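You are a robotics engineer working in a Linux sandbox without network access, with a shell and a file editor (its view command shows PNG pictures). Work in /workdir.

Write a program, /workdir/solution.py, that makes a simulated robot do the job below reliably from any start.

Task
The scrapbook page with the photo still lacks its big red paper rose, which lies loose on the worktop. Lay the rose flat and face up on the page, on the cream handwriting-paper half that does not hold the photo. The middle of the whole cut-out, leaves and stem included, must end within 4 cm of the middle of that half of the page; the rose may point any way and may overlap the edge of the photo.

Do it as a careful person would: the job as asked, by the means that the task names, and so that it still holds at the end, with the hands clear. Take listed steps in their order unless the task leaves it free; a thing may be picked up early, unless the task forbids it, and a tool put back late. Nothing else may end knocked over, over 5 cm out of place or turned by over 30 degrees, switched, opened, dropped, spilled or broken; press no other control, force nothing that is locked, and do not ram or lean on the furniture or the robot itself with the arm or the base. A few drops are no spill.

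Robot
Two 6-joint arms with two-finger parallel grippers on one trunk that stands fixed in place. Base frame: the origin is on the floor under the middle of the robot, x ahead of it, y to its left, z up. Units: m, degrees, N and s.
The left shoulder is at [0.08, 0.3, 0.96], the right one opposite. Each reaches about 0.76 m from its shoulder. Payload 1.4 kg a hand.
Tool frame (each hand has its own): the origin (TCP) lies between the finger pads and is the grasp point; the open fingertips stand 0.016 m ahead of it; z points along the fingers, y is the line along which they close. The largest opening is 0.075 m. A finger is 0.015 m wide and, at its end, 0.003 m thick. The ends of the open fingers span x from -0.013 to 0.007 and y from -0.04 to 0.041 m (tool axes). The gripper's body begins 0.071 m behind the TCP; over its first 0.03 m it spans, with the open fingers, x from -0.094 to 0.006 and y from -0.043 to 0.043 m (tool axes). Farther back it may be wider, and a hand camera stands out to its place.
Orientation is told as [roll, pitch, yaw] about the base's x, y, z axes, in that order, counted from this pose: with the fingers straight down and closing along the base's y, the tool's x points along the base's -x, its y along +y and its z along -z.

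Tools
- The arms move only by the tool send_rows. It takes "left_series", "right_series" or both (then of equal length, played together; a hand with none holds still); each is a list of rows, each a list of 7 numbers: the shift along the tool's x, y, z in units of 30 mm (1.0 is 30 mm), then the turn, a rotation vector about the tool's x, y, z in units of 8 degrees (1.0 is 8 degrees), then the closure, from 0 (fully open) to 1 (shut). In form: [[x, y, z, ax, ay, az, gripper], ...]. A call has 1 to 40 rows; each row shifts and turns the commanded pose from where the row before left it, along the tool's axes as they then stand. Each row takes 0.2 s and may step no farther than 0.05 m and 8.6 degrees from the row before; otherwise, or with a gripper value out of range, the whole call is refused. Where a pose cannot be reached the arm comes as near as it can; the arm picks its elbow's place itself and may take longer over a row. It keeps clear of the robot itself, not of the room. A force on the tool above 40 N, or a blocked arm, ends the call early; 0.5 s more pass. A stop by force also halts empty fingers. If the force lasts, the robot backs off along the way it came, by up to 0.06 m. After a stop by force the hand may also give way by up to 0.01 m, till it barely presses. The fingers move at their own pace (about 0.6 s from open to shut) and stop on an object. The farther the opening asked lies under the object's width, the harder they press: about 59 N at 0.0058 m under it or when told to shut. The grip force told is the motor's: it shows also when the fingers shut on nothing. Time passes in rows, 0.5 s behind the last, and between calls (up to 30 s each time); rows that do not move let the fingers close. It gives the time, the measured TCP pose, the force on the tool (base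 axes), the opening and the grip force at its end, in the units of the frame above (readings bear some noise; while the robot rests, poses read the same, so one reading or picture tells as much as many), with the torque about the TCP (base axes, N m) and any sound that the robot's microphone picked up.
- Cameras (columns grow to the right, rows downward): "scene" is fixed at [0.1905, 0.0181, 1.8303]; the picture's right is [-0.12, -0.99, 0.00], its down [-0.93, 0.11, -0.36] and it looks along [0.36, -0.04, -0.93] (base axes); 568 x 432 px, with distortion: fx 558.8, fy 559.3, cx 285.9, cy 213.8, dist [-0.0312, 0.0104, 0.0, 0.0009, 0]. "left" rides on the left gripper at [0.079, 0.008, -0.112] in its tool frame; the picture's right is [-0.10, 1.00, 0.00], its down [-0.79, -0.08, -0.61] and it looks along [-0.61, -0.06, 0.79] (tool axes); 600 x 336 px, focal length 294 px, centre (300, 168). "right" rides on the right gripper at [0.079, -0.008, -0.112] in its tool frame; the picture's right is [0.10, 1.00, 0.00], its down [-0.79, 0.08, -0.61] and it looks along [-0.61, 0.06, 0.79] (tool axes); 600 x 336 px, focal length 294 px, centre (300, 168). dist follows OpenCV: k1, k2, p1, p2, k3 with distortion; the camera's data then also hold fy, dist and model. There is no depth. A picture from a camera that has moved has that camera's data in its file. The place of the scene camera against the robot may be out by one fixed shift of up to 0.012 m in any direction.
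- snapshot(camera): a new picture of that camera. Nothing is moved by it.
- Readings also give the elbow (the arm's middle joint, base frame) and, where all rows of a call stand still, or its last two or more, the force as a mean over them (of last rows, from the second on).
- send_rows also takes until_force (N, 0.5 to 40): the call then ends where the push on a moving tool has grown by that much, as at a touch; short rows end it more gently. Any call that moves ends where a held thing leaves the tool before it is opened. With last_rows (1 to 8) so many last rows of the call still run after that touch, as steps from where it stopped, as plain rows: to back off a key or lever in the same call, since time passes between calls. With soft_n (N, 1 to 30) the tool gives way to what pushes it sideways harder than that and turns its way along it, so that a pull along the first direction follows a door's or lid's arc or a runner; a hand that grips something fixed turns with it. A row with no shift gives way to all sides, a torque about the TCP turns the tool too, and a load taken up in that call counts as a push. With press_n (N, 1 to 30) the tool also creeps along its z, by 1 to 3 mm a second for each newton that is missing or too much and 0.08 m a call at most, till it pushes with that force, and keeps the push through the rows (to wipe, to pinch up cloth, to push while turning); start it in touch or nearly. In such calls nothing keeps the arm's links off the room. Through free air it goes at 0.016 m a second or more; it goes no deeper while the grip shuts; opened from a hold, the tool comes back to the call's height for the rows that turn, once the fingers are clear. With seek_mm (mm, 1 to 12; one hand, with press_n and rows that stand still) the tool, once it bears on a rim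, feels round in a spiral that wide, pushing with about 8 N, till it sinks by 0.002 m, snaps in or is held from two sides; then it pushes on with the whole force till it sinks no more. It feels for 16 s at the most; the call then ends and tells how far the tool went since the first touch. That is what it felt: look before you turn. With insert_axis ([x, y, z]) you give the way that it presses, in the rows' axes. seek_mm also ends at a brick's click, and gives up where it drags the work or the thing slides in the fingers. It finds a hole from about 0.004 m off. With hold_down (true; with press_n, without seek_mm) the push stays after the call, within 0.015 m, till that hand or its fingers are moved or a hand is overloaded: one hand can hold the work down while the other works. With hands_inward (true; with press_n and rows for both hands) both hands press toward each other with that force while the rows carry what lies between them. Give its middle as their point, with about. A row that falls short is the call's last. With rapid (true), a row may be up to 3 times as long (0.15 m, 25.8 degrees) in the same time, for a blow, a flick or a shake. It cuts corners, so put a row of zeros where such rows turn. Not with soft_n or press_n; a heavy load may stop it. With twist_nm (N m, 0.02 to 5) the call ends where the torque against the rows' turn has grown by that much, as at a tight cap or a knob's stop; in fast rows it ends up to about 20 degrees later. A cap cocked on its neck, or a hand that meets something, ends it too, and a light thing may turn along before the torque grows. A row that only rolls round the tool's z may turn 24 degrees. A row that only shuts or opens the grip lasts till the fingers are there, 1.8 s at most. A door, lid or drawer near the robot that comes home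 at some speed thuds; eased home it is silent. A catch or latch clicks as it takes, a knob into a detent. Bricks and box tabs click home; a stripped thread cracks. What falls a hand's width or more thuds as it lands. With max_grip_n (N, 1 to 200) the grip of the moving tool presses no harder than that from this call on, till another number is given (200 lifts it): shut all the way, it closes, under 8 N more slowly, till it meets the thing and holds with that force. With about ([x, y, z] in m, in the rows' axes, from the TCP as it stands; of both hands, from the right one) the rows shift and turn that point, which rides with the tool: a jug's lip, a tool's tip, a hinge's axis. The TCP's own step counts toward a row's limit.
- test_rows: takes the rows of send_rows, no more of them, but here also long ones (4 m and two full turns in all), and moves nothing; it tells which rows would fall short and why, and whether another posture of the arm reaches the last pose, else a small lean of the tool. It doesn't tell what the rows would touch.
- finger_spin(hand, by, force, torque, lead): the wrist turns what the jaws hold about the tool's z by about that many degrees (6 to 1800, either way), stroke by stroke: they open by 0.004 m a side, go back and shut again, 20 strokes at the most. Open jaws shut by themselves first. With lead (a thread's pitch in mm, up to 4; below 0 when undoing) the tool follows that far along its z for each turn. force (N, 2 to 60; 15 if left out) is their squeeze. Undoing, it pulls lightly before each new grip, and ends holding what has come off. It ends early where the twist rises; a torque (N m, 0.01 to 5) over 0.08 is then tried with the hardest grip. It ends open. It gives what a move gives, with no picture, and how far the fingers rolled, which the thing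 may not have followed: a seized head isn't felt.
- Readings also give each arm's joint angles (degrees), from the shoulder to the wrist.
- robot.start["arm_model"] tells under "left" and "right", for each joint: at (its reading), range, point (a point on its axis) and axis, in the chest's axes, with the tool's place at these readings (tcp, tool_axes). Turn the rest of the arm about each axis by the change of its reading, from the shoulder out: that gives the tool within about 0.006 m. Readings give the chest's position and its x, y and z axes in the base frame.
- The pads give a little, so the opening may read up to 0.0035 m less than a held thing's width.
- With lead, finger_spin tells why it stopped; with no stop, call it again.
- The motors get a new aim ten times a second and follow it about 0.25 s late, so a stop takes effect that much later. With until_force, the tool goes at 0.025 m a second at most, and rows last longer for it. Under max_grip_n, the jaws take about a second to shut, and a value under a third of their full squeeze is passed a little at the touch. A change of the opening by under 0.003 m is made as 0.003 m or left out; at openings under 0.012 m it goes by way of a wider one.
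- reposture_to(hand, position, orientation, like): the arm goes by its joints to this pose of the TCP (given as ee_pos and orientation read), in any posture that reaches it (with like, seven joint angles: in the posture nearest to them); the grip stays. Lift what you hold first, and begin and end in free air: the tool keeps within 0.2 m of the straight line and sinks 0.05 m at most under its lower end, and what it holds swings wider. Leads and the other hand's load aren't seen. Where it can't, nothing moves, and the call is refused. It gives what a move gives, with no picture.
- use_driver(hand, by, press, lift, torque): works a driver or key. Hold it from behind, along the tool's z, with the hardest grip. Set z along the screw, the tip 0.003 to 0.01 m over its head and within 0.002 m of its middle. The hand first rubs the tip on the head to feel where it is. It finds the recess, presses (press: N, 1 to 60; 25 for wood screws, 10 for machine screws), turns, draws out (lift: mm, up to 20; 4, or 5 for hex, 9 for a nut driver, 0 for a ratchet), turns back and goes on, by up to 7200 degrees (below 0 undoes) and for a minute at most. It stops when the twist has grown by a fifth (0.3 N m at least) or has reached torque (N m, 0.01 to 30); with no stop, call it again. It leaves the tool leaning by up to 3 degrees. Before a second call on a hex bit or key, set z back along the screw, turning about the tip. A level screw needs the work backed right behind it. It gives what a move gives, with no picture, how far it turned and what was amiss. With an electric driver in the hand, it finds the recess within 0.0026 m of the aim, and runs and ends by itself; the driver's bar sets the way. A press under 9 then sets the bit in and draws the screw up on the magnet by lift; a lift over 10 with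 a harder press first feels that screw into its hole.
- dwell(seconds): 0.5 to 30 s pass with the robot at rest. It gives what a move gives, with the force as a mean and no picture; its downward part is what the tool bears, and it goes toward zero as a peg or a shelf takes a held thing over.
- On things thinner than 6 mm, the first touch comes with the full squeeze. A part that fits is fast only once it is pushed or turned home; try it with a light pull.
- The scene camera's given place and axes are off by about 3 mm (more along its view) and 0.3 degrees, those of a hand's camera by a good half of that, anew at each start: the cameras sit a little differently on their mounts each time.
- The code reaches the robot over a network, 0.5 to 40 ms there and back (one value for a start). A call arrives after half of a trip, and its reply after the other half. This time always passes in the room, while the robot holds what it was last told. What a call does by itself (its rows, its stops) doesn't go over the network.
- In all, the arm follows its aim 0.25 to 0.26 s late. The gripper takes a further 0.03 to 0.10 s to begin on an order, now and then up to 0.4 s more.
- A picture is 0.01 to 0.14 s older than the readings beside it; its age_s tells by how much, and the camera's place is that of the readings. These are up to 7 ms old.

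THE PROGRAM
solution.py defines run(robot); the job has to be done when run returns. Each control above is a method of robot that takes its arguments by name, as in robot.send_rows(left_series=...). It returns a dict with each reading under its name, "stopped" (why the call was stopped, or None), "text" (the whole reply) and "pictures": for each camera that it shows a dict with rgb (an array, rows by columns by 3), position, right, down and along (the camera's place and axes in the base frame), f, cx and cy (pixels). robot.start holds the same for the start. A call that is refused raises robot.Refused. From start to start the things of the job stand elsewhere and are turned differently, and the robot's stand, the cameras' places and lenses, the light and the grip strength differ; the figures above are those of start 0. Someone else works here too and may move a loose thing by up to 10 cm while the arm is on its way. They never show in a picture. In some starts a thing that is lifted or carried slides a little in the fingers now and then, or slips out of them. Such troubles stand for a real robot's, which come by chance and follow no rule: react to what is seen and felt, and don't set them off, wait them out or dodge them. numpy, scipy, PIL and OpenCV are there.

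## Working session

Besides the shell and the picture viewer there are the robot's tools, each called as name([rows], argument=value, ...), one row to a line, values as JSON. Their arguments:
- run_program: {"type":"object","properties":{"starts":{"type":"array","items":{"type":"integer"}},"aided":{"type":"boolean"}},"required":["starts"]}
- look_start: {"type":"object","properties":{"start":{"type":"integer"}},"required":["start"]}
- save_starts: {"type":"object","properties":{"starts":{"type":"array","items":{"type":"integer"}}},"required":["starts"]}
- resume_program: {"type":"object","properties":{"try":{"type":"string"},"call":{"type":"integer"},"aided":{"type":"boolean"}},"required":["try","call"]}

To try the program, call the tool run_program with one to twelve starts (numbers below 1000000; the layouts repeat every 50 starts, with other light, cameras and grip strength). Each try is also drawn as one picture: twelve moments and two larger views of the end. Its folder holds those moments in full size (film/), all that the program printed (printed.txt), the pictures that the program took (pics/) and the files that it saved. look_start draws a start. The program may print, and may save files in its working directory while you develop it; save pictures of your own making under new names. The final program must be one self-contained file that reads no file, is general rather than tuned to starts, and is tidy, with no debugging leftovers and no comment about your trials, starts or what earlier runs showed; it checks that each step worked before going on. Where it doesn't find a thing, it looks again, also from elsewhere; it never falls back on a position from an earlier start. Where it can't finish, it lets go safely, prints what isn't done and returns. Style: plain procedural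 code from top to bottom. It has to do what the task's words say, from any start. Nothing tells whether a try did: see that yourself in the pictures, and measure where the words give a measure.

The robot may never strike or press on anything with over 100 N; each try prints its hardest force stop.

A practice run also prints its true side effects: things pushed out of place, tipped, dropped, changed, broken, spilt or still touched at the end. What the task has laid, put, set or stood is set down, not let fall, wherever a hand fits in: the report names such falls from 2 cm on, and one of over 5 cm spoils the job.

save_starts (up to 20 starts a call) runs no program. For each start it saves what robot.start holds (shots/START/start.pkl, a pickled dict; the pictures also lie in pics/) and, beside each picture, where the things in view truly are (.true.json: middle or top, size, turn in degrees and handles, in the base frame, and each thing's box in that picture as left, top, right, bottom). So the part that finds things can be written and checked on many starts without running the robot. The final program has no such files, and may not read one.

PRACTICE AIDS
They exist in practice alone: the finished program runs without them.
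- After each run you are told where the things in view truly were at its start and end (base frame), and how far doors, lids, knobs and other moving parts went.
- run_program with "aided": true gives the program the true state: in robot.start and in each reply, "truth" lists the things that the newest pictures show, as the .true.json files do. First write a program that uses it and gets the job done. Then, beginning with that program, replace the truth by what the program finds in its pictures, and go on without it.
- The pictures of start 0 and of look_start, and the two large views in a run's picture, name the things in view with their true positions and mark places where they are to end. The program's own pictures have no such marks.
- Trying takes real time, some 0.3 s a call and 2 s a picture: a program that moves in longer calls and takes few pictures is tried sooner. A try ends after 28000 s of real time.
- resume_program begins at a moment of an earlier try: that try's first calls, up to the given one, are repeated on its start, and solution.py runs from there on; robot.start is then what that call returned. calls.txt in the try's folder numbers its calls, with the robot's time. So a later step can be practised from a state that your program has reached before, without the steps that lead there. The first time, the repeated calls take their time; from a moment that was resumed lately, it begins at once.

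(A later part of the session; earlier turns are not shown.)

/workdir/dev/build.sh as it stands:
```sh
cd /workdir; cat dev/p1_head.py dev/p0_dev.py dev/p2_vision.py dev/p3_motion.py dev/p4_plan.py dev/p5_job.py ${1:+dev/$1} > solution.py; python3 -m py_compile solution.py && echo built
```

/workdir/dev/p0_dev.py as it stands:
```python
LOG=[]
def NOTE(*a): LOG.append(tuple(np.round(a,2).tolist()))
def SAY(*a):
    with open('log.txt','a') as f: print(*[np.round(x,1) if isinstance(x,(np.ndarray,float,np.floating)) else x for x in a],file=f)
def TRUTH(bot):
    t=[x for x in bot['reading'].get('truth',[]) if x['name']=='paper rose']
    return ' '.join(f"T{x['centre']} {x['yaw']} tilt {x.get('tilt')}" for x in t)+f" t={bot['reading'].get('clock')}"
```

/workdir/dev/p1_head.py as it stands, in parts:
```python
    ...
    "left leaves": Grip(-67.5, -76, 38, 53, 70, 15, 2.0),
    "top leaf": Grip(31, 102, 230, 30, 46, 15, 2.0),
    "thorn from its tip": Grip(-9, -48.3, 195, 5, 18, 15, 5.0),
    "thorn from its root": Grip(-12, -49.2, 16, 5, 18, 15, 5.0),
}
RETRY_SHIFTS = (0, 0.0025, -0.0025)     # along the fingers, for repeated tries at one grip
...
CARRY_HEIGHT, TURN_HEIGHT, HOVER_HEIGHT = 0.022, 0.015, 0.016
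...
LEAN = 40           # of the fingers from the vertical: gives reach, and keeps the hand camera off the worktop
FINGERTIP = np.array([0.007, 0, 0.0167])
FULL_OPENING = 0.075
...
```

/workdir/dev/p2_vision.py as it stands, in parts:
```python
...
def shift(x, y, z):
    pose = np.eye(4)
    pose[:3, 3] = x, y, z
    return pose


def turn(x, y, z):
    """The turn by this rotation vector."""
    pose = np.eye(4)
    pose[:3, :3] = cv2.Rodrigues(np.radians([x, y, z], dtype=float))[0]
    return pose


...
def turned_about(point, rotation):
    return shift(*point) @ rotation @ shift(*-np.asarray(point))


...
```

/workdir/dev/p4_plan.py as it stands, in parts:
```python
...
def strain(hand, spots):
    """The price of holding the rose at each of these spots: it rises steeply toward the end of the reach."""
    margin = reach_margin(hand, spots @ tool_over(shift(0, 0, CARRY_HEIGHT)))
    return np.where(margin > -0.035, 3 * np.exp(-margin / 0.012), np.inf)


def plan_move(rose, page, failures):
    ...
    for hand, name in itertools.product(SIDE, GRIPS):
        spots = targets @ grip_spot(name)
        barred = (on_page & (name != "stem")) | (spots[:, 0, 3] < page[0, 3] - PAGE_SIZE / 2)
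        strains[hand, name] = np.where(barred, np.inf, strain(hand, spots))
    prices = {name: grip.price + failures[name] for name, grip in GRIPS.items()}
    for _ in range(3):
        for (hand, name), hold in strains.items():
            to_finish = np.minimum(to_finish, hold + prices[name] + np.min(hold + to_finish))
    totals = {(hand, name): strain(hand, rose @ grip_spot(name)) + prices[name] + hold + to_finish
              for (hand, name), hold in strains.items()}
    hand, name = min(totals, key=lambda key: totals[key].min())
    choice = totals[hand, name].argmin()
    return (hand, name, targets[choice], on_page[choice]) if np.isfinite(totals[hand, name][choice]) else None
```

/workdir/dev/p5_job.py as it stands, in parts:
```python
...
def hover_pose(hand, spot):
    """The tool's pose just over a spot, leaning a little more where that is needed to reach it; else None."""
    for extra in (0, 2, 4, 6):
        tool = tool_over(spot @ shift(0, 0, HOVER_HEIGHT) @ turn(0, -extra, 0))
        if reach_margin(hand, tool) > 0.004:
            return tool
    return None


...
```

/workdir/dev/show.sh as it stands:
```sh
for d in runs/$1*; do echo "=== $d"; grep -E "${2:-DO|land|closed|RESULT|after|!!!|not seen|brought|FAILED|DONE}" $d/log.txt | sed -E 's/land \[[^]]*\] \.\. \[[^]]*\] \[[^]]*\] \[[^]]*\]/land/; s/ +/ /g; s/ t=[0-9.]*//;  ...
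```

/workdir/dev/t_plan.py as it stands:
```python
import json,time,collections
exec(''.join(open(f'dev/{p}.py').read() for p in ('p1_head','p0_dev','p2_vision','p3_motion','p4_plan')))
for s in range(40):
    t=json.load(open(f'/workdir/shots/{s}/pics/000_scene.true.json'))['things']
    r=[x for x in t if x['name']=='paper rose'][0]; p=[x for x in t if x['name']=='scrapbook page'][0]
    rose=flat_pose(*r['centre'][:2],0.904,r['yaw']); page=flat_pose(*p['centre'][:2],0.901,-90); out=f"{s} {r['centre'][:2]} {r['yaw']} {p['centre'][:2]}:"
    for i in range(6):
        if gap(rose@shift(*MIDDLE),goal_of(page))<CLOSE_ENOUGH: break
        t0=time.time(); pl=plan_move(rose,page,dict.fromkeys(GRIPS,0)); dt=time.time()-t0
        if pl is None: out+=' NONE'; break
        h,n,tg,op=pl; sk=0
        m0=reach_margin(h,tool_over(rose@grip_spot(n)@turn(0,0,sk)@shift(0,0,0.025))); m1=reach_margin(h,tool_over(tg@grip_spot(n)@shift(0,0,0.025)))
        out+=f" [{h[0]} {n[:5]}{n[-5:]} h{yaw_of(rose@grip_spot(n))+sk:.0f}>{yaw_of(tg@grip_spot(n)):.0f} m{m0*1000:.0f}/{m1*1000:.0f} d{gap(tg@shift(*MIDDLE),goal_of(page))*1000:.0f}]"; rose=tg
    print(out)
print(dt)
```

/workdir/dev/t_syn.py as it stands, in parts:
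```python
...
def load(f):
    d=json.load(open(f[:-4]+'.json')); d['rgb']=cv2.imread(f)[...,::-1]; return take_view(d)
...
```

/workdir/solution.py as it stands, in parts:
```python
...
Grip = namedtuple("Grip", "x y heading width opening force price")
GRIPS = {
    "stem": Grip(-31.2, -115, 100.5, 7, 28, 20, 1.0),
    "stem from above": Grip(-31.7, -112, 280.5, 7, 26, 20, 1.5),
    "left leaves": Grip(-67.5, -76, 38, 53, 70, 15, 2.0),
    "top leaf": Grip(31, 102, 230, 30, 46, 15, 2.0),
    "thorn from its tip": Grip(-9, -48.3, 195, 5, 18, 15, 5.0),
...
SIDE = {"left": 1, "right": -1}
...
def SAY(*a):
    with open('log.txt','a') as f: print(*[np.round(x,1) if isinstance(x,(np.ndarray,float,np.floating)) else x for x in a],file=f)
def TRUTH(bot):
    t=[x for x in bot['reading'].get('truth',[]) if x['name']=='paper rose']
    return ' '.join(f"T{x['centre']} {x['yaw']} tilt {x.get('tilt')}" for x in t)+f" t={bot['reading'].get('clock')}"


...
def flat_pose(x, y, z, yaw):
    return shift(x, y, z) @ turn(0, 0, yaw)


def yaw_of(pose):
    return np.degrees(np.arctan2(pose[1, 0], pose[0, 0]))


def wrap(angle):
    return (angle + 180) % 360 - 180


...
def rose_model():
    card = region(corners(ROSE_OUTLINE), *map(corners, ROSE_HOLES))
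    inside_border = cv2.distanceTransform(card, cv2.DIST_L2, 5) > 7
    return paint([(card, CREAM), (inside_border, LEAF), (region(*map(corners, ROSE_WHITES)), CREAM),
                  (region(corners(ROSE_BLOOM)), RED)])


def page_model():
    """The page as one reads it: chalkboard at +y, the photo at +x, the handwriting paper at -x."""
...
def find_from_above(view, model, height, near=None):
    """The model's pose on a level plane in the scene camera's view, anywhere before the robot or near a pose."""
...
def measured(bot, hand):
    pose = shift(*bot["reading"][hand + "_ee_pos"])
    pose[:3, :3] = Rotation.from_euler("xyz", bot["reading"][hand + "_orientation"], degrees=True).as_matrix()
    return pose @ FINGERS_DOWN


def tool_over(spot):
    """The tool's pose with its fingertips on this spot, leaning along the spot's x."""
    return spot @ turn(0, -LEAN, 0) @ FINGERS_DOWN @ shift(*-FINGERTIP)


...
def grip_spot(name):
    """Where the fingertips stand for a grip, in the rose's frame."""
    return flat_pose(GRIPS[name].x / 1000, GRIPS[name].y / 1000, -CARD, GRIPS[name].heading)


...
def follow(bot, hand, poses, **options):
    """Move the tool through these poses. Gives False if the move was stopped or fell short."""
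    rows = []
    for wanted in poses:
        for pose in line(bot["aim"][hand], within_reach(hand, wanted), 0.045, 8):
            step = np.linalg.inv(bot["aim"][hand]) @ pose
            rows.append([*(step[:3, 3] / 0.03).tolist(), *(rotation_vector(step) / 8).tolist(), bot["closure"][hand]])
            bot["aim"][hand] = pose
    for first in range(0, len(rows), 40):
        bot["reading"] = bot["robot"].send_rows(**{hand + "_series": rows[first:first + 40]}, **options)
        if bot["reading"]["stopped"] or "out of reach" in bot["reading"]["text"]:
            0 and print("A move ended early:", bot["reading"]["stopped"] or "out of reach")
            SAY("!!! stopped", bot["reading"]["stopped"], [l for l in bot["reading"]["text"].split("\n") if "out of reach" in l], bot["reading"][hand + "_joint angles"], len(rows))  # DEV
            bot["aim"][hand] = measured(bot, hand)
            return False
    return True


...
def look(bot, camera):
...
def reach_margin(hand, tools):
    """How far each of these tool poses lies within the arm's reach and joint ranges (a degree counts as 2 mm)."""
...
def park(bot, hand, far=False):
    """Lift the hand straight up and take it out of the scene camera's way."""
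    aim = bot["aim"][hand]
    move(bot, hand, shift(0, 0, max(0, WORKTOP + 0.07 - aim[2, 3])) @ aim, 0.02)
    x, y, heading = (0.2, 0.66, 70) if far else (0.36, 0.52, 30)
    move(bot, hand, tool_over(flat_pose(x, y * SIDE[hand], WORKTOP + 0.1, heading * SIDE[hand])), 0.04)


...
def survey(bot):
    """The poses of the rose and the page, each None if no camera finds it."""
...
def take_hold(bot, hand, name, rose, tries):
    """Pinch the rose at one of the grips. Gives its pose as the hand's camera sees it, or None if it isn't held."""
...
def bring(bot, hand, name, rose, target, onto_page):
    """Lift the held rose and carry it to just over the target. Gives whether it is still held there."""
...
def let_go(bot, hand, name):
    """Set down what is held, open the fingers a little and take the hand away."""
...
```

```bash
cd /workdir; sh dev/show.sh 022 'DO|closed|!!!|not seen|RESULT|after|brought' 140
```

```text
=== runs/022_start11
DO SL 15.4 margin 77.2
 closed 0.0 [4.1 -2.5 5. ]
RESULT SL False False 0.0
 after T[0.53, -0.337, 0.903] 178.0 tilt 0 target [480.3 -368. ] 125.0
DO SL 15.8 margin 82.9
 closed 55.7 [0.7 -0.4 1.5]
!!! stopped stopped in row 3 (right hand): the held thing left the tool; 
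RESULT SL True False 38.6
 after T[0.53, -0.337, 0.903] 178.0 tilt 0 target [480.3 -368. ] -155.0
DO SL20 15.8 margin 82.9
!!! stopped stopped in row 3 (right hand): the held thing left the tool; 
 closed 30.5 [3. -1.2 6.5]
RESULT SL20 False False 30.5
 after T[0.53, -0.337, 0.903] 178.0 tilt 0 target [480.3 -368. ] 125.0
DO SL20 15.8 margin 82.9
!!! stopped stopped in row 3 (right hand): the held thing left the tool; 
 closed 14.9 [5.2 -0. 6.1]
RESULT SL20 False False 14.9
 after T[0.53, -0.337, 0.903] 178.0 tilt 0 target [480.3 -368. ] -155.0
DO SL8 15.8 margin 82.9
 closed 56.6 [1.6 -0.6 1.4]
!!! stopped stopped in row 4 (right hand): the held thing left the tool; 
RESULT SL8 True False 46.2
 after T[0.53, -0.337, 0.903] 178.0 tilt 0 target [480.3 -368. ] 125.0
DO SL8 15.8 margin 82.9
 closed 55.5 [0.2 -0.2 1.3]
!!! stopped stopped in row 3 (right hand): the held thing left the tool; 
RESULT SL8 True False 26.1
 after T[0.53, -0.337, 0.903] 178.0 tilt 0 target [480.3 -368. ] -160.0
=== runs/022_start26
DO SL 6.2 margin 90.9
 closed 0.0 [4.2 1.5 3.3]
RESULT SL False False 0.0
 after T[0.576, -0.321, 0.903] 172.0 tilt 0 target [593. -320.8] 125.0
DO SL 10.0 margin 102.0
 closed 55.7 [0.5 -1.8 -0.4]
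!!! stopped stopped in row 4 (right hand): the held thing left the tool; 
RESULT SL True False 37.8
 after T[0.576, -0.321, 0.903] 172.0 tilt 0 target [593. -320.8] -155.0
DO SL20 10.0 margin 102.0
!!! stopped stopped in row 3 (right hand): the held thing left the tool; 
 closed 14.6 [4.6 2.3 4.9]
RESULT SL20 False False 14.6
 after T[0.576, -0.321, 0.903] 172.0 tilt 0 target [593. -320.8] 125.0
DO SL20 10.0 margin 102.0
!!! stopped stopped in row 3 (right hand): the held thing left the tool; 
 closed 16.2 [5.1 2.6 5.2]
RESULT SL20 False False 16.2
 after T[0.576, -0.321, 0.903] 172.0 tilt 0 target [593. -320.8] -155.0
DO SL8 10.0 margin 102.0
 closed 56.8 [2.2 -1.7 0. ]
!!! stopped stopped in row 4 (right hand): the held thing left the tool; 
RESULT SL8 True False 40.0
 after T[0.576, -0.321, 0.903] 172.0 tilt 0 target [593. -320.8] 125.0
DO SL8 10.0 margin 102.0
 closed 56.3 [1.6 -1.3 -0. ]
!!! stopped stopped in row 4 (right hand): the held thing left the tool; 
RESULT SL8 True False 28.0
 after T[0.576, -0.321, 0.903] 172.0 tilt 0 target [593. -320.8] -160.0
=== runs/022_start31
DO RL -15.8 margin 102.2
 closed 0.0 [5.4 -0.2 4.4]
RESULT RL False False 0.0
 after T[0.634, -0.413, 0.903] 24.0 tilt 0 target [606.6 -366.3] 85.0
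DO RL -15.8 margin 102.2
 closed 0.4 [6.5 -1. 3.6]
RESULT RL False False 0.4
 after T[0.634, -0.413, 0.903] 24.0 tilt 0 target [606.6 -366.3] 0.0
DO RL20 -15.8 margin 102.2
 closed 0.0 [6.2 -1.3 4. ]
RESULT RL20 False False 0.0
 after T[0.634, -0.413, 0.903] 24.0 tilt 0 target [606.6 -366.3] 80.0
DO RL20 -15.8 margin 102.2
 closed 0.7 [5.1 -0.7 3.9]
RESULT RL20 False False 0.7
 after T[0.634, -0.413, 0.903] 24.0 tilt 0 target [606.6 -366.3] 0.0
DO RL8 -15.8 margin 102.2
 closed 55.5 [0.4 -2.4 2.6]
RESULT RL8 False False 55.5
 after T[0.634, -0.413, 0.903] 24.0 tilt 0 target [606.6 -366.3] 80.0
DO RL8 -15.8 margin 102.2
 closed 55.5 [-0.1 -2.8 1.8]
RESULT RL8 False False 55.5
 after T[0.634, -0.413, 0.903] 24.0 tilt 0 target [606.6 -366.3] 10.0
=== runs/022_start32
DO RL 23.7 margin 107.1
 closed 0.0 [5.6 1.3 1.8]
RESULT RL False False 0.0
 after T[0.68, -0.278, 0.903] 61.0 tilt 0 target [550.6 -322.4] 85.0
DO RL 20.9 margin 53.9
!!! stopped stopped in row 1 (right hand): the held thing left the tool; 
 closed 32.6 [2. -0.4 3.4]
RESULT RL False False 32.6
 after T[0.68, -0.278, 0.903] 61.0 tilt 0 target [550.6 -322.4] 0.0
DO RL20 21.0 margin 53.9
 closed 0.0 [2.3 1.5 1.5]
RESULT RL20 False False 0.0
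 after T[0.68, -0.278, 0.903] 61.0 tilt 0 target [550.6 -322.4] 80.0
DO RL20 21.0 margin 53.9
 closed 0.0 [5. 2.6 1.8]
RESULT RL20 False False 0.0
 after T[0.68, -0.278, 0.903] 61.0 tilt 0 target [550.6 -322.4] 0.0
DO RL8 20.9 margin 53.9
 closed 0.0 [2.4 0.3 2.3]
RESULT RL8 False False 0.0
 after T[0.68, -0.278, 0.903] 61.0 tilt 0 target [550.6 -322.4] 80.0
DO RL8 21.0 margin 53.9
 closed 0.0 [5. 2.1 1.1]
RESULT RL8 False False 0.0
 after T[0.68, -0.278, 0.903] 61.0 tilt 0 target [550.6 -322.4] 10.0
```

```bash
cd /workdir; cat > dev/ex9.py <<'E'
GRIPS.update({'TL255':Grip(31,101.3,255,32,48,15,1),'TL268':Grip(31.5,103,268,34,50,15,1),'TL284':Grip(31,100.5,284,37,53,15,1),'TL300':Grip(30,104,300,40,56,15,1),
 'LO284':Grip(-50.5,-85,284,58,74,15,1),'LO308':Grip(-44,-93,308,55,72,15,1),'RL340':Grip(-67,25.5,340,43,56,15,1),'RL356':Grip(-70,24,352,41,54,15,1),
 'TL216':Grip(35,105,216,33,46,15,1),'LL218':Grip(-67.5,-76,218,53,70,15,1),'LL204':Grip(-77,-83,204,57,72,15,1),'RT204':Grip(83,59,204,18,32,15,1),'SL180':Grip(78,48.5,184,37,52,15,1)})
PLAN={40:[('TL255',80),('TL255',50),('TL268',85),('TL268',45),('TL284',80),('TL284',40),('TL300',75),('LO284',40),('LO284',75),('LO308',30),('RL340',0),('RL356',30)],
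      170:[('TL216',135),('TL216',170),('LL218',135),('LL218',170),('LL204',135),('LL204',170),('RT204',135),('RT204',170),('SL180',135),('SL180',170)]}
def run(robot):
    bot = {"robot": robot, "reading": robot.start, "closure": dict.fromkeys(SIDE, 0.0),
           "rose": rose_model(), "page": page_model(), "aided":True}
    bot["aim"] = {hand: measured(bot, hand) for hand in SIDE}
    hand='right'; park(bot,hand); park(bot,'left')
    rose,page=survey(bot)
    for name,yaw in PLAN[min(PLAN,key=lambda k:abs(wrap(k-yaw_of(rose))))]:
        m=reach_margin(hand,tool_over(rose@grip_spot(name)))*1000
        if m<-30: continue
        if abs(wrap(yaw-yaw_of(rose)))<15: yaw=yaw_of(rose)-30*np.sign(yaw_of(rose@grip_spot(name)))
        target=page@flat_pose(0.37,-0.02,0.003,0); target=flat_pose(*target[:3,3],yaw)
        h0=yaw_of(rose@grip_spot(name))
        r=take_hold(bot,hand,name,rose,0); w=bot['reading']['right_width']*1000
        ok=r is not None and bring(bot,hand,name,r,target,False)
        SAY('RESULT',name,h0,m,w,r is not None,ok,bot['reading']['right_width']*1000)
        let_go(bot,hand,name)
        rose=find_from_above(look(bot,'scene'),bot['rose'],0.904); SAY('   after',TRUTH(bot),'target',target[:2,3]*1000,yaw_of(target))
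E
sed -i 's/^            print("A move ended early:"/            0 and print("A move ended early:"/' /dev/null; sh dev/build.sh ex9.py; sed -i 's/^            print("A move ended early:"/            0 and print("A move ended early:"/' solution.py
```

```text
builtsed: couldn't edit /dev/null: not a regular file
```

run_program(starts=[16,24,11,34], aided=true)

```text
start 16: the program ran to its end; ended at 255 s after 200 calls; force stops 0; side effects: none; picture: runs/023_start16/film.png
truly, at the start (base frame, m): paper rose middle [0.504, -0.274, 0.903], turned 34.0 degrees; scrapbook page middle [0.52, 0.05, 0.9], turned -90.0 degrees; park photo middle [0.472, 0.008, 0.901], turned -90.0 degrees; top right drawer unit drawer middle [0.577, -0.55, 0.779], slid to 0.0 (shut 0.0, open 0.475); foam square middle [0.633, 0.319, 0.901], turned -90.0 degrees; foam square middle [0.633, 0.331, 0.901], turned -90.0 degrees; foam square middle [0.645, 0.281, 0.901], turned -90.0 degrees; foam square middle [0.645, 0.294, 0.901], turned -90.0 degrees; foam square middle [0.645, 0.306, 0.901], turned -90.0 degrees; foam square middle [0.645, 0.319, 0.901], turned -90.0 degrees; top middle drawer unit drawer middle [0.577, 0.05, 0.779], slid to 0.0 (shut 0.0, open 0.475); foam square middle [0.645, 0.331, 0.901], turned -90.0 degrees; foam square middle [0.658, 0.257, 0.901], turned -90.0 degrees; foam square middle [0.658, 0.269, 0.901], turned -90.0 degrees; foam square middle [0.658, 0.281, 0.901], turned -90.0 degrees; foam square middle [0.658, 0.294, 0.901], turned -90.0 degrees
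truly, at the end (base frame, m): paper rose middle [0.549, -0.255, 0.903], turned 106.0 degrees; scrapbook page middle [0.52, 0.05, 0.9], turned -90.0 degrees; top right drawer unit drawer middle [0.577, -0.55, 0.779], slid to 0.0 (shut 0.0, open 0.475); top left drawer unit drawer middle [0.577, 0.65, 0.779], slid to 0.0 (shut 0.0, open 0.475); foam square middle [0.633, 0.331, 0.901], turned -90.0 degrees; foam square middle [0.633, 0.319, 0.901], turned -90.0 degrees; foam square middle [0.645, 0.331, 0.901], turned -90.0 degrees; foam square middle [0.645, 0.319, 0.901], turned -90.0 degrees; foam square middle [0.658, 0.331, 0.901], turned -90.0 degrees; foam square middle [0.645, 0.306, 0.901], turned -90.0 degrees; foam square middle [0.658, 0.319, 0.901], turned -90.0 degrees; foam square middle [0.67, 0.331, 0.901], turned -90.0 degrees; foam square middle [0.645, 0.294, 0.901], turned -90.0 degrees; foam square middle [0.658, 0.306, 0.901], turned -90.0 degrees; foam square middle [0.67, 0.319, 0.901], turned -90.0 degrees; foam square middle [0.645, 0.281, 0.901], turned -90.0 degrees
truly, parts that move: top right drawer unit drawer slides from 0 (shut) to 475 (open) mm: 0 at the start, 0 to 0 on the way, 0 at the end; top middle drawer unit drawer slides from 0 (shut) to 475 (open) mm: 0 at the start, 0 to 0 on the way, 0 at the end; top left drawer unit drawer slides from 0 (shut) to 475 (open) mm: 0 at the start, 0 to 0 on the way, 0 at the end; second middle drawer unit drawer slides from 0 (shut) to 475 (open) mm: 0 at the start, 0 to 0 on the way, 0 at the end

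start 24: the program ran to its end; ended at 240 s after 197 calls; force stops 0; side effects: none; picture: runs/023_start24/film.png
truly, at the start (base frame, m): paper rose middle [0.527, -0.261, 0.903], turned 76.0 degrees; scrapbook page middle [0.57, 0.1, 0.9], turned -90.0 degrees; park photo middle [0.522, 0.058, 0.901], turned -90.0 degrees; foam square middle [0.683, 0.369, 0.901], turned -90.0 degrees; foam square middle [0.683, 0.381, 0.901], turned -90.0 degrees; foam square middle [0.683, 0.393, 0.901], turned -90.0 degrees; foam square middle [0.695, 0.331, 0.901], turned -90.0 degrees; top middle drawer unit drawer middle [0.627, 0.1, 0.779], slid to 0.0 (shut 0.0, open 0.475); top right drawer unit drawer middle [0.627, -0.5, 0.779], slid to 0.0 (shut 0.0, open 0.475); foam square middle [0.695, 0.344, 0.901], turned -90.0 degrees; foam square middle [0.683, 0.406, 0.901], turned -90.0 degrees; foam square middle [0.695, 0.356, 0.901], turned -90.0 degrees; foam square middle [0.695, 0.369, 0.901], turned -90.0 degrees; foam square middle [0.695, 0.381, 0.901], turned -90.0 degrees; foam square middle [0.695, 0.393, 0.901], turned -90.0 degrees; foam square middle [0.708, 0.307, 0.901], turned -90.0 degrees
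truly, at the end (base frame, m): paper rose middle [0.551, -0.272, 0.903], turned 100.0 degrees; scrapbook page middle [0.57, 0.1, 0.9], turned -90.0 degrees; top right drawer unit drawer middle [0.627, -0.5, 0.779], slid to 0.0 (shut 0.0, open 0.475); foam square middle [0.683, 0.406, 0.901], turned -90.0 degrees; foam square middle [0.683, 0.393, 0.901], turned -90.0 degrees; foam square middle [0.683, 0.381, 0.901], turned -90.0 degrees; foam square middle [0.695, 0.406, 0.901], turned -90.0 degrees; foam square middle [0.683, 0.369, 0.901], turned -90.0 degrees; foam square middle [0.695, 0.393, 0.901], turned -90.0 degrees; foam square middle [0.695, 0.381, 0.901], turned -90.0 degrees; foam square middle [0.708, 0.406, 0.901], turned -90.0 degrees; foam square middle [0.695, 0.369, 0.901], turned -90.0 degrees; foam square middle [0.708, 0.393, 0.901], turned -90.0 degrees; foam square middle [0.695, 0.356, 0.901], turned -90.0 degrees; foam square middle [0.708, 0.381, 0.901], turned -90.0 degrees; foam square middle [0.695, 0.344, 0.901], turned -90.0 degrees
truly, parts that move: top middle drawer unit drawer slides from 0 (shut) to 475 (open) mm: 0 at the start, 0 to 0 on the way, 0 at the end; top right drawer unit drawer slides from 0 (shut) to 475 (open) mm: 0 at the start, 0 to 0 on the way, 0 at the end

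start 11: the program ran to its end; ended at 270 s after 230 calls; force stops 0; side effects: none; picture: runs/023_start11/film.png
truly, at the start (base frame, m): paper rose middle [0.517, -0.339, 0.903], turned 178.0 degrees; scrapbook page middle [0.52, 0.0, 0.9], turned -90.0 degrees; top right drawer unit drawer middle [0.577, -0.6, 0.779], slid to 0.0 (shut 0.0, open 0.475); foam square middle [0.633, 0.281, 0.901], turned -90.0 degrees; foam square middle [0.633, 0.269, 0.901], turned -90.0 degrees; foam square middle [0.645, 0.269, 0.901], turned -90.0 degrees; foam square middle [0.645, 0.256, 0.901], turned -90.0 degrees; foam square middle [0.645, 0.244, 0.901], turned -90.0 degrees; foam square middle [0.645, 0.231, 0.901], turned -90.0 degrees; foam square middle [0.658, 0.256, 0.901], turned -90.0 degrees; foam square middle [0.658, 0.244, 0.901], turned -90.0 degrees; foam square middle [0.658, 0.231, 0.901], turned -90.0 degrees; foam square middle [0.658, 0.219, 0.901], turned -90.0 degrees; foam square middle [0.658, 0.207, 0.901], turned -90.0 degrees; foam square middle [0.67, 0.256, 0.901], turned -90.0 degrees; foam square liner middle [0.67, 0.25, 0.9], turned -90.0 degrees
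truly, at the end (base frame, m): paper rose middle [0.476, -0.37, 0.903], turned 168.0 degrees; scrapbook page middle [0.52, 0.0, 0.9], turned -90.0 degrees; top right drawer unit drawer middle [0.577, -0.6, 0.779], slid to 0.0 (shut 0.0, open 0.475); top left drawer unit drawer middle [0.577, 0.6, 0.779], slid to 0.0 (shut 0.0, open 0.475); foam square middle [0.633, 0.281, 0.901], turned -90.0 degrees; foam square middle [0.633, 0.269, 0.901], turned -90.0 degrees; foam square middle [0.645, 0.269, 0.901], turned -90.0 degrees; foam square middle [0.645, 0.256, 0.901], turned -90.0 degrees; foam square middle [0.645, 0.244, 0.901], turned -90.0 degrees; foam square middle [0.658, 0.256, 0.901], turned -90.0 degrees; foam square middle [0.645, 0.231, 0.901], turned -90.0 degrees; foam square middle [0.658, 0.244, 0.901], turned -90.0 degrees; foam square middle [0.67, 0.256, 0.901], turned -90.0 degrees; foam square liner middle [0.67, 0.25, 0.9], turned -90.0 degrees; foam square middle [0.658, 0.231, 0.901], turned -90.0 degrees; foam square middle [0.67, 0.244, 0.901], turned -90.0 degrees
truly, parts that move: top right drawer unit drawer slides from 0 (shut) to 475 (open) mm: 0 at the start, 0 to 0 on the way, 0 at the end; top left drawer unit drawer slides from 0 (shut) to 475 (open) mm: 0 at the start, 0 to 0 on the way, 0 at the end; second right drawer unit drawer slides from 0 (shut) to 475 (open) mm: 0 at the start, 0 to 0 on the way, 0 at the end; top middle drawer unit drawer slides from 0 (shut) to 475 (open) mm: 0 at the start, 0 to 0 on the way, 0 at the end; second middle drawer unit drawer slides from 0 (shut) to 475 (open) mm: 0 at the start, 0 to 0 on the way, 0 at the end

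start 34: the program ran to its end; ended at 304 s after 269 calls; force stops 0; side effects: none; picture: runs/023_start34/film.png
truly, at the start (base frame, m): paper rose middle [0.53, -0.32, 0.903], turned 146.0 degrees; scrapbook page middle [0.57, 0.05, 0.9], turned -90.0 degrees; park photo middle [0.522, 0.008, 0.901], turned -90.0 degrees; foam square middle [0.683, 0.319, 0.901], turned -90.0 degrees; foam square middle [0.683, 0.331, 0.901], turned -90.0 degrees; foam square middle [0.683, 0.343, 0.901], turned -90.0 degrees; foam square middle [0.683, 0.356, 0.901], turned -90.0 degrees; foam square middle [0.695, 0.294, 0.901], turned -90.0 degrees; foam square middle [0.695, 0.306, 0.901], turned -90.0 degrees; foam square middle [0.695, 0.281, 0.901], turned -90.0 degrees; foam square middle [0.695, 0.319, 0.901], turned -90.0 degrees; foam square middle [0.695, 0.331, 0.901], turned -90.0 degrees; foam square middle [0.695, 0.343, 0.901], turned -90.0 degrees; foam square middle [0.695, 0.356, 0.901], turned -90.0 degrees; foam square middle [0.708, 0.294, 0.901], turned -90.0 degrees; foam square middle [0.708, 0.306, 0.901], turned -90.0 degrees
truly, at the end (base frame, m): paper rose middle [0.545, -0.308, 0.903], turned 166.0 degrees; scrapbook page middle [0.57, 0.05, 0.9], turned -90.0 degrees; top right drawer unit drawer middle [0.627, -0.55, 0.779], slid to 0.0 (shut 0.0, open 0.475); foam square middle [0.683, 0.356, 0.901], turned -90.0 degrees; top left drawer unit drawer middle [0.627, 0.65, 0.779], slid to 0.0 (shut 0.0, open 0.475); foam square middle [0.683, 0.343, 0.901], turned -90.0 degrees; foam square middle [0.695, 0.356, 0.901], turned -90.0 degrees; foam square middle [0.683, 0.331, 0.901], turned -90.0 degrees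; foam square middle [0.695, 0.343, 0.901], turned -90.0 degrees; foam square middle [0.683, 0.319, 0.901], turned -90.0 degrees; foam square middle [0.695, 0.331, 0.901], turned -90.0 degrees; foam square middle [0.708, 0.356, 0.901], turned -90.0 degrees; foam square middle [0.708, 0.343, 0.901], turned -90.0 degrees; foam square middle [0.695, 0.319, 0.901], turned -90.0 degrees; foam square middle [0.708, 0.331, 0.901], turned -90.0 degrees; foam square middle [0.72, 0.356, 0.901], turned -90.0 degrees
truly, parts that move: top right drawer unit drawer slides from 0 (shut) to 475 (open) mm: 0 at the start, 0 to 0 on the way, 0 at the end; top left drawer unit drawer slides from 0 (shut) to 475 (open) mm: 0 at the start, 0 to 0 on the way, 0 at the end; second right drawer unit drawer slides from 0 (shut) to 475 (open) mm: 0 at the start, 0 to 0 on the way, 0 at the end; top middle drawer unit drawer slides from 0 (shut) to 475 (open) mm: 0 at the start, 0 to 0 on the way, 0 at the end
```

```bash
cd /workdir; sh dev/show.sh 023 'RESULT' 140
```

```text
=== runs/023_start11
RESULT TL216 33.4 98.0 31.4 True False 7.2
RESULT TL216 16.2 99.5 29.7 True True 29.7
RESULT LL218 -26.4 95.4 53.7 True True 53.7
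RESULT LL218 -8.5 120.7 53.6 True True 53.6
RESULT LL204 12.4 124.6 0.0 False False 0.0
RESULT LL204 12.2 124.6 0.0 False False 0.0
RESULT RT204 12.2 54.8 31.9 False False 31.9
RESULT RT204 12.2 54.8 28.1 False False 28.1
RESULT SL180 -7.8 46.5 0.0 False False 0.0
RESULT SL180 -7.8 46.5 0.0 False False 0.0
=== runs/023_start16
RESULT TL255 -71.0 7.4 0.0 False False 0.0
RESULT TL255 -61.6 55.0 29.6 True True 29.6
RESULT TL268 1.9 64.9 25.2 False False 25.2
RESULT TL268 13.9 70.9 37.4 True False 22.1
RESULT TL284 29.9 76.6 46.8 False False 46.8
RESULT TL284 29.9 76.6 47.3 False False 47.3
RESULT TL300 45.9 85.9 0.0 False False 0.0
RESULT LO284 29.9 32.2 55.4 True False 26.0
RESULT LO284 29.9 32.2 55.9 True False 44.2
RESULT LO308 53.9 -8.4 74.1 False False 74.1
RESULT RL340 85.9 -9.9 56.2 False False 56.2
=== runs/023_start24
RESULT TL255 -29.2 89.7 30.8 True False 6.4
RESULT TL255 -20.9 83.5 33.9 True False 10.9
RESULT TL268 -7.9 74.9 37.8 True False 15.1
RESULT TL268 -7.9 74.9 37.2 True False 22.7
RESULT TL284 8.1 71.4 0.0 False False 0.0
RESULT TL284 8.1 71.4 0.0 False False 0.0
RESULT TL300 24.1 71.3 55.7 False False 55.7
RESULT LO284 8.1 72.0 56.8 True False 42.3
RESULT LO284 -0.9 67.7 56.0 True True 56.0
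RESULT LO308 48.4 -4.3 73.9 False False 73.9
RESULT RL340 80.4 -4.4 55.7 False False 55.7
=== runs/023_start34
RESULT TL216 2.2 75.4 29.9 True True 29.7
RESULT TL216 -44.6 90.5 29.5 True True 29.5
RESULT LL218 10.5 13.0 53.6 True True 53.6
RESULT LL218 -9.2 35.6 53.5 True True 53.5
RESULT LL204 11.5 42.2 56.3 True True 56.2
RESULT LL204 -23.2 14.0 56.3 True True 56.2
RESULT RT204 10.1 76.6 27.5 False False 27.5
RESULT RT204 10.1 76.6 28.6 False False 28.6
RESULT SL180 -9.9 77.7 34.2 True False 20.3
RESULT SL180 -9.9 77.7 8.3 False False 8.3
```

```bash
cd /workdir; export OMP_NUM_THREADS=1; cat > dev/t_cover.py <<'E'
import json
exec(''.join(open(f'dev/{p}.py').read() for p in ('p1_head','p0_dev','p2_vision','p3_motion')))
rng=np.random.default_rng(0); P=[]
for s in range(40):
    t=json.load(open(f'/workdir/shots/{s}/pics/000_scene.true.json'))['things']
    r=[x for x in t if x['name']=='paper rose'][0]['centre']
    for k in range(300):
        a=rng.uniform(0,6.283); d=rng.uniform(.05,.1)*(rng.random()<0.3)
        P.append(turned_about([r[0],r[1],.9],turn(*rng.normal(size=2)*2,0))@flat_pose(r[0]+d*np.cos(a)+rng.normal()*.007,r[1]+d*np.sin(a),0.904,rng.uniform(0,360)))
P=np.array(P)
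G={'stem':(-31.2,-115,100.5),'SA':(-31.7,-112,280.5),'LL':(-67.5,-76,38),'TL':(31,102,230),'LL218':(-67.5,-76,218),'TL50':(31,102,50),'TL245':(31,102,245),'TL216':(33,104,216),'TL255':(31,102,255),
 'SA+':(-32.4,-108,280.5),'SA292':(-32,-110,292),'LL26':(-70,-78,26),'stem112':(-31.2,-115,112),'TT':(-9,-48.3,195),'TR':(-12,-49.2,16)}
def cover(leans,m=0.003):
    return {n:np.max([reach_margin(h,P@flat_pose(x/1000,y/1000,-0.004,a)@tool_over(shift(0,0,0.012)@turn(0,40-L,0))) for h in SIDE for L in leans],0)>m for n,(x,y,a) in G.items()}
base=['stem','SA','LL','TL']
for leans in ((40,),(40,46),(40,48),(40,50),(30,35,40,48),(20,30,40,48)):
    ok=cover(leans)
    f=lambda names:round(100*(1-np.any([ok[n] for n in names],0).mean()),1)
    print(leans,'base',f(base),{n:float(f(base+[n])) for n in G if n not in base},'all',f(G))
ok=cover((40,48))
for names in (base,base+['LL218'],base+['LL218','TL245','TL216'],base+['LL218','TL245','TL216','SA292','LL26','stem112']):
    bad=P[~np.any([ok[n] for n in names],0)]; print(names,len(bad)/120,np.histogram([yaw_of(b)%360 for b in bad],np.arange(0,361,20))[0],np.percentile(bad[:,0,3],[5,25,50,75]).round(3))
E
python3 dev/t_cover.py
```

```text
(40,) base 5.5 {'LL218': 5.1, 'TL50': 5.5, 'TL245': 4.9, 'TL216': 4.5, 'TL255': 4.5, 'SA+': 5.4, 'SA292': 4.8, 'LL26': 5.2, 'stem112': 4.8, 'TT': 3.2, 'TR': 5.2} all 1.4
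(40, 46) base 3.5 {'LL218': 2.9, 'TL50': 3.5, 'TL245': 3.2, 'TL216': 2.6, 'TL255': 3.0, 'SA+': 3.4, 'SA292': 2.9, 'LL26': 3.4, 'stem112': 2.9, 'TT': 1.5, 'TR': 3.3} all 0.5
(40, 48) base 3.0 {'LL218': 2.3, 'TL50': 3.0, 'TL245': 2.7, 'TL216': 2.1, 'TL255': 2.6, 'SA+': 2.9, 'SA292': 2.6, 'LL26': 2.8, 'stem112': 2.4, 'TT': 1.1, 'TR': 2.8} all 0.4
(40, 50) base 2.5 {'LL218': 1.8, 'TL50': 2.5, 'TL245': 2.3, 'TL216': 1.7, 'TL255': 2.2, 'SA+': 2.4, 'SA292': 2.2, 'LL26': 2.4, 'stem112': 2.0, 'TT': 0.8, 'TR': 2.4} all 0.3
(30, 35, 40, 48) base 3.0 {'LL218': 2.3, 'TL50': 3.0, 'TL245': 2.7, 'TL216': 2.1, 'TL255': 2.6, 'SA+': 2.9, 'SA292': 2.6, 'LL26': 2.8, 'stem112': 2.4, 'TT': 1.1, 'TR': 2.8} all 0.4
(20, 30, 40, 48) base 3.0 {'LL218': 2.3, 'TL50': 3.0, 'TL245': 2.7, 'TL216': 2.1, 'TL255': 2.6, 'SA+': 2.9, 'SA292': 2.6, 'LL26': 2.8, 'stem112': 2.4, 'TT': 1.1, 'TR': 2.8} all 0.4
['stem', 'SA', 'LL', 'TL'] 3.0 [ 15  40  47  18   2   0   0   0  22 145  70   1   0   0   0   0   0   0] [0.582 0.619 0.64  0.662]
['stem', 'SA', 'LL', 'TL', 'LL218'] 2.325 [15 40 47 18  2  0  0  0 14 83 59  1  0  0  0  0  0  0] [0.617 0.632 0.647 0.671]
['stem', 'SA', 'LL', 'TL', 'LL218', 'TL245', 'TL216'] 1.775 [15 40 35  2  0  0  0  0  4 57 59  1  0  0  0  0  0  0] [0.617 0.634 0.649 0.674]
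['stem', 'SA', 'LL', 'TL', 'LL218', 'TL245', 'TL216', 'SA292', 'LL26', 'stem112'] 1.1166666666666667 [ 3 19 26  1  0  0  0  0  4 43 38  0  0  0  0  0  0  0] [0.617 0.635 0.662 0.683]
```

```bash
cd /workdir; export OMP_NUM_THREADS=1; python3 - <<'E'
import re
def sub(f,a,b):
    s=open(f).read(); assert s.count(a)==1,(f,a,s.count(a)); open(f,'w').write(s.replace(a,b))
sub('dev/p1_head.py','''    "top leaf": Grip(31, 102, 230, 30, 46, 15, 2.0),
    "thorn from its tip": Grip(-9, -48.3, 195, 5, 18, 15, 5.0),
    "thorn from its root": Grip(-12, -49.2, 16, 5, 18, 15, 5.0),
''','''    "left leaves from the stem": Grip(-67.5, -76, 218, 53, 70, 15, 2.5),
    "top leaf": Grip(31, 102, 230, 30, 46, 15, 2.0),
    "top leaf from the right": Grip(33, 104, 216, 30, 46, 15, 4.5),
    "top leaf from above": Grip(31, 102, 245, 30, 48, 15, 4.5),
    "thorn": Grip(-9, -48.3, 195, 5, 18, 15, 6.0),
''')
sub('dev/p1_head.py','''FINGERTIP = np''','''EXTRA_LEAN = 10     # more, for a grip at the end of the reach
FINGERTIP = np''')
sub('dev/p5_job.py','''    for extra in (0, 2, 4, 6):
        tool = tool_over(spot @ shift(0, 0, HOVER_HEIGHT) @ turn(0, -extra, 0))
        if reach_margin(hand, tool) > 0.004:
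            return tool
    return None
''','''    tools = np.array([tool_over(spot @ shift(0, 0, HOVER_HEIGHT) @ turn(0, -extra, 0))
                      for extra in range(EXTRA_LEAN + 1)])
    margins = np.minimum(reach_margin(hand, tools), 0.004)
    SAY("   hover", margins.argmax(), margins.max() * 1000) if margins[0] < 0.004 else 0  # DEV
    return tools[margins.argmax()] if margins.max() > -0.002 else None
''')
sub('dev/p4_plan.py','''    return np.where(margin > -0.035, 3 * np.exp(-margin / 0.012), np.inf)
''','''    return np.where(margin > -0.025, 3 * np.exp(-margin / 0.012), np.inf)


def strain_to_take(hand, spot):
    """The price of taking hold at a spot, with the usual lean or with more."""
    return min(strain(hand, spot), 1 + 3 * strain(hand, spot @ turn(0, -EXTRA_LEAN, 0)))
''')
sub('dev/p4_plan.py','''    totals = {(hand, name): strain(hand, rose @ grip_spot(name)) + prices[name] + hold + to_finish
              for (hand, name), hold in strains.items()}''','''    totals = {(hand, name): strain_to_take(hand, rose @ grip_spot(name)) * (1 + failures[name]) + prices[name] + hold
              + to_finish for (hand, name), hold in strains.items()}''')
E
sed -i "s/{n\[:5\]}{n\[-5:\]}/{n[:5]}{n[5:][-5:]}/" dev/t_plan.py; python3 dev/t_plan.py
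```

```text
0 [0.621, -0.231] -83.0 [0.57, 0.1]: [r stem h18>55 m109/42 d0]
1 [0.566, -0.35] 95.0 [0.57, 0.05]: [r top leaf h-35>70 m97/28 d396] [l stem h-60>-35 m24/118 d0]
2 [0.539, -0.241] -16.0 [0.57, 0.1]: [r left eaves h22>-27 m86/115 d468] [r stem h36>55 m110/42 d0]
3 [0.5, -0.385] 81.0 [0.57, 0.05]: [r left  stem h-61>73 m51/70 d435] [r stem h-44>50 m72/72 d0]
4 [0.503, -0.264] 117.0 [0.52, 0.05]: [r top leaf h-13>65 m62/45 d396] [l stem h-64>-44 m47/109 d0]
5 [0.564, -0.319] 33.0 [0.57, 0.05]: [r stem above h-47>-75 m45/76 d435] [r left eaves h43>-32 m82/115 d468] [r stem h31>50 m109/72 d0]
6 [0.553, -0.363] 109.0 [0.57, 0.05]: [r top leaf h-21>70 m82/28 d396] [l stem h-60>-35 m24/118 d0]
7 [0.471, -0.377] -110.0 [0.52, 0.0]: [r stem h-9>41 m51/127 d0]
8 [0.559, -0.33] -84.0 [0.57, 0.05]: [r stem h17>50 m80/72 d0]
9 [0.52, -0.291] 140.0 [0.52, 0.05]: [r top leaf h10>65 m76/45 d396] [l stem h-64>-44 m47/109 d0]
10 [0.577, -0.32] 167.0 [0.62, 0.05]: [r left  stem h25>73 m15/53 d435] [r stem h-44>50 m70/37 d0]
11 [0.517, -0.339] 178.0 [0.52, 0.0]: [r top leaf h48>65 m54/28 d396] [r stem h-64>41 m30/127 d0]
12 [0.532, -0.296] -50.0 [0.52, 0.05]: [r stem h51>55 m80/106 d0]
13 [0.53, -0.187] 109.0 [0.57, 0.1]: [r top leaf h-21>70 m92/45 d396] [l stem h-60>-35 m54/115 d0]
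14 [0.646, -0.218] -107.0 [0.62, 0.1]: [r stem h-6>50 m98/15 d8]
15 [0.639, -0.254] -89.0 [0.62, 0.0]: [r stem h12>46 m119/63 d0]
16 [0.504, -0.274] 34.0 [0.52, 0.05]: [r stem above h-46>105 m100/19 d396] [l stem h-75>-44 m24/109 d0]
17 [0.536, -0.411] 171.0 [0.57, 0.0]: [r left  stem h29>73 m42/68 d396] [r stem h-44>50 m75/100 d0]
18 [0.59, -0.318] 83.0 [0.62, 0.05]: [r top leaf h-47>65 m90/15 d435] [r stem h-64>50 m5/37 d0]
19 [0.593, -0.26] -25.0 [0.62, 0.1]: [r stem h76>50 m10/15 d8]
20 [0.6, -0.356] -116.0 [0.57, 0.0]: [r stem h-16>50 m113/100 d0]
21 [0.528, -0.372] -95.0 [0.57, 0.05]: [r stem h6>50 m67/72 d0]
22 [0.58, -0.26] 52.0 [0.57, 0.1]: [r stem above h-28>-94 m23/11 d396] [r stem h86>55 m19/42 d0]
23 [0.515, -0.294] 130.0 [0.57, 0.05]: [r left  stem h-12>73 m61/70 d435] [r stem h-44>50 m72/72 d0]
24 [0.527, -0.261] 76.0 [0.57, 0.1]: [r top leaf h-54>70 m59/45 d396] [l stem h-60>-35 m54/115 d0]
25 [0.526, -0.213] -153.0 [0.47, 0.15]: [l stem h-52>-44 m29/92 d0]
26 [0.558, -0.329] 168.0 [0.62, 0.05]: [r left  stem h26>73 m32/53 d435] [r stem h-44>50 m70/37 d0]
27 [0.522, -0.312] -105.0 [0.57, 0.05]: [r stem h-5>50 m70/72 d0]
28 [0.586, -0.258] 131.0 [0.62, 0.1]: [r top leaf h1>70 m97/33 d396] [l stem h-60>-25 m18/121 d0]
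29 [0.624, -0.369] -37.0 [0.62, 0.05]: [r left eaves h1>-27 m122/109 d386] [r stem h36>50 m114/37 d0]
30 [0.588, -0.304] 108.0 [0.62, 0.05]: [r left  stem h-34>73 m-14/53 d435] [r stem h-44>50 m70/37 d0]
31 [0.634, -0.413] 24.0 [0.62, 0.0]: [r stem above h-56>-75 m-29/66 d396] [r left eaves h43>-32 m79/109 d386] [r stem h31>46 m114/63 d0]
32 [0.615, -0.282] 63.0 [0.57, 0.05]: [r top leaf h-67>70 m7/28 d396] [l stem h-60>-35 m24/118 d0]
33 [0.514, -0.351] -9.0 [0.57, 0.05]: [r left eaves h29>-32 m100/115 d468] [r stem h31>50 m109/72 d0]
34 [0.53, -0.32] 146.0 [0.57, 0.05]: [r left  stem h4>73 m54/70 d435] [r stem h-44>50 m72/72 d0]
35 [0.522, -0.287] 89.0 [0.57, 0.0]: [r left  stem h-53>73 m36/68 d396] [r stem h-44>50 m75/100 d0]
36 [0.465, -0.23] 38.0 [0.52, 0.1]: [r stem above h-42>100 m109/36 d396] [l stem h-80>-44 m38/103 d0]
37 [0.618, -0.366] 37.0 [0.62, 0.05]: [r stem above h-42>-70 m-12/72 d435] [r left eaves h48>-27 m70/109 d386] [r stem h36>50 m114/37 d0]
38 [0.62, -0.298] -114.0 [0.57, 0.05]: [r stem h-14>50 m121/72 d0]
39 [0.525, -0.302] -141.0 [0.57, 0.05]: [r stem h-40>50 m81/72 d0]
0.033762454986572266
```

```bash
cd /workdir; sh dev/build.sh
```

```text
built
```

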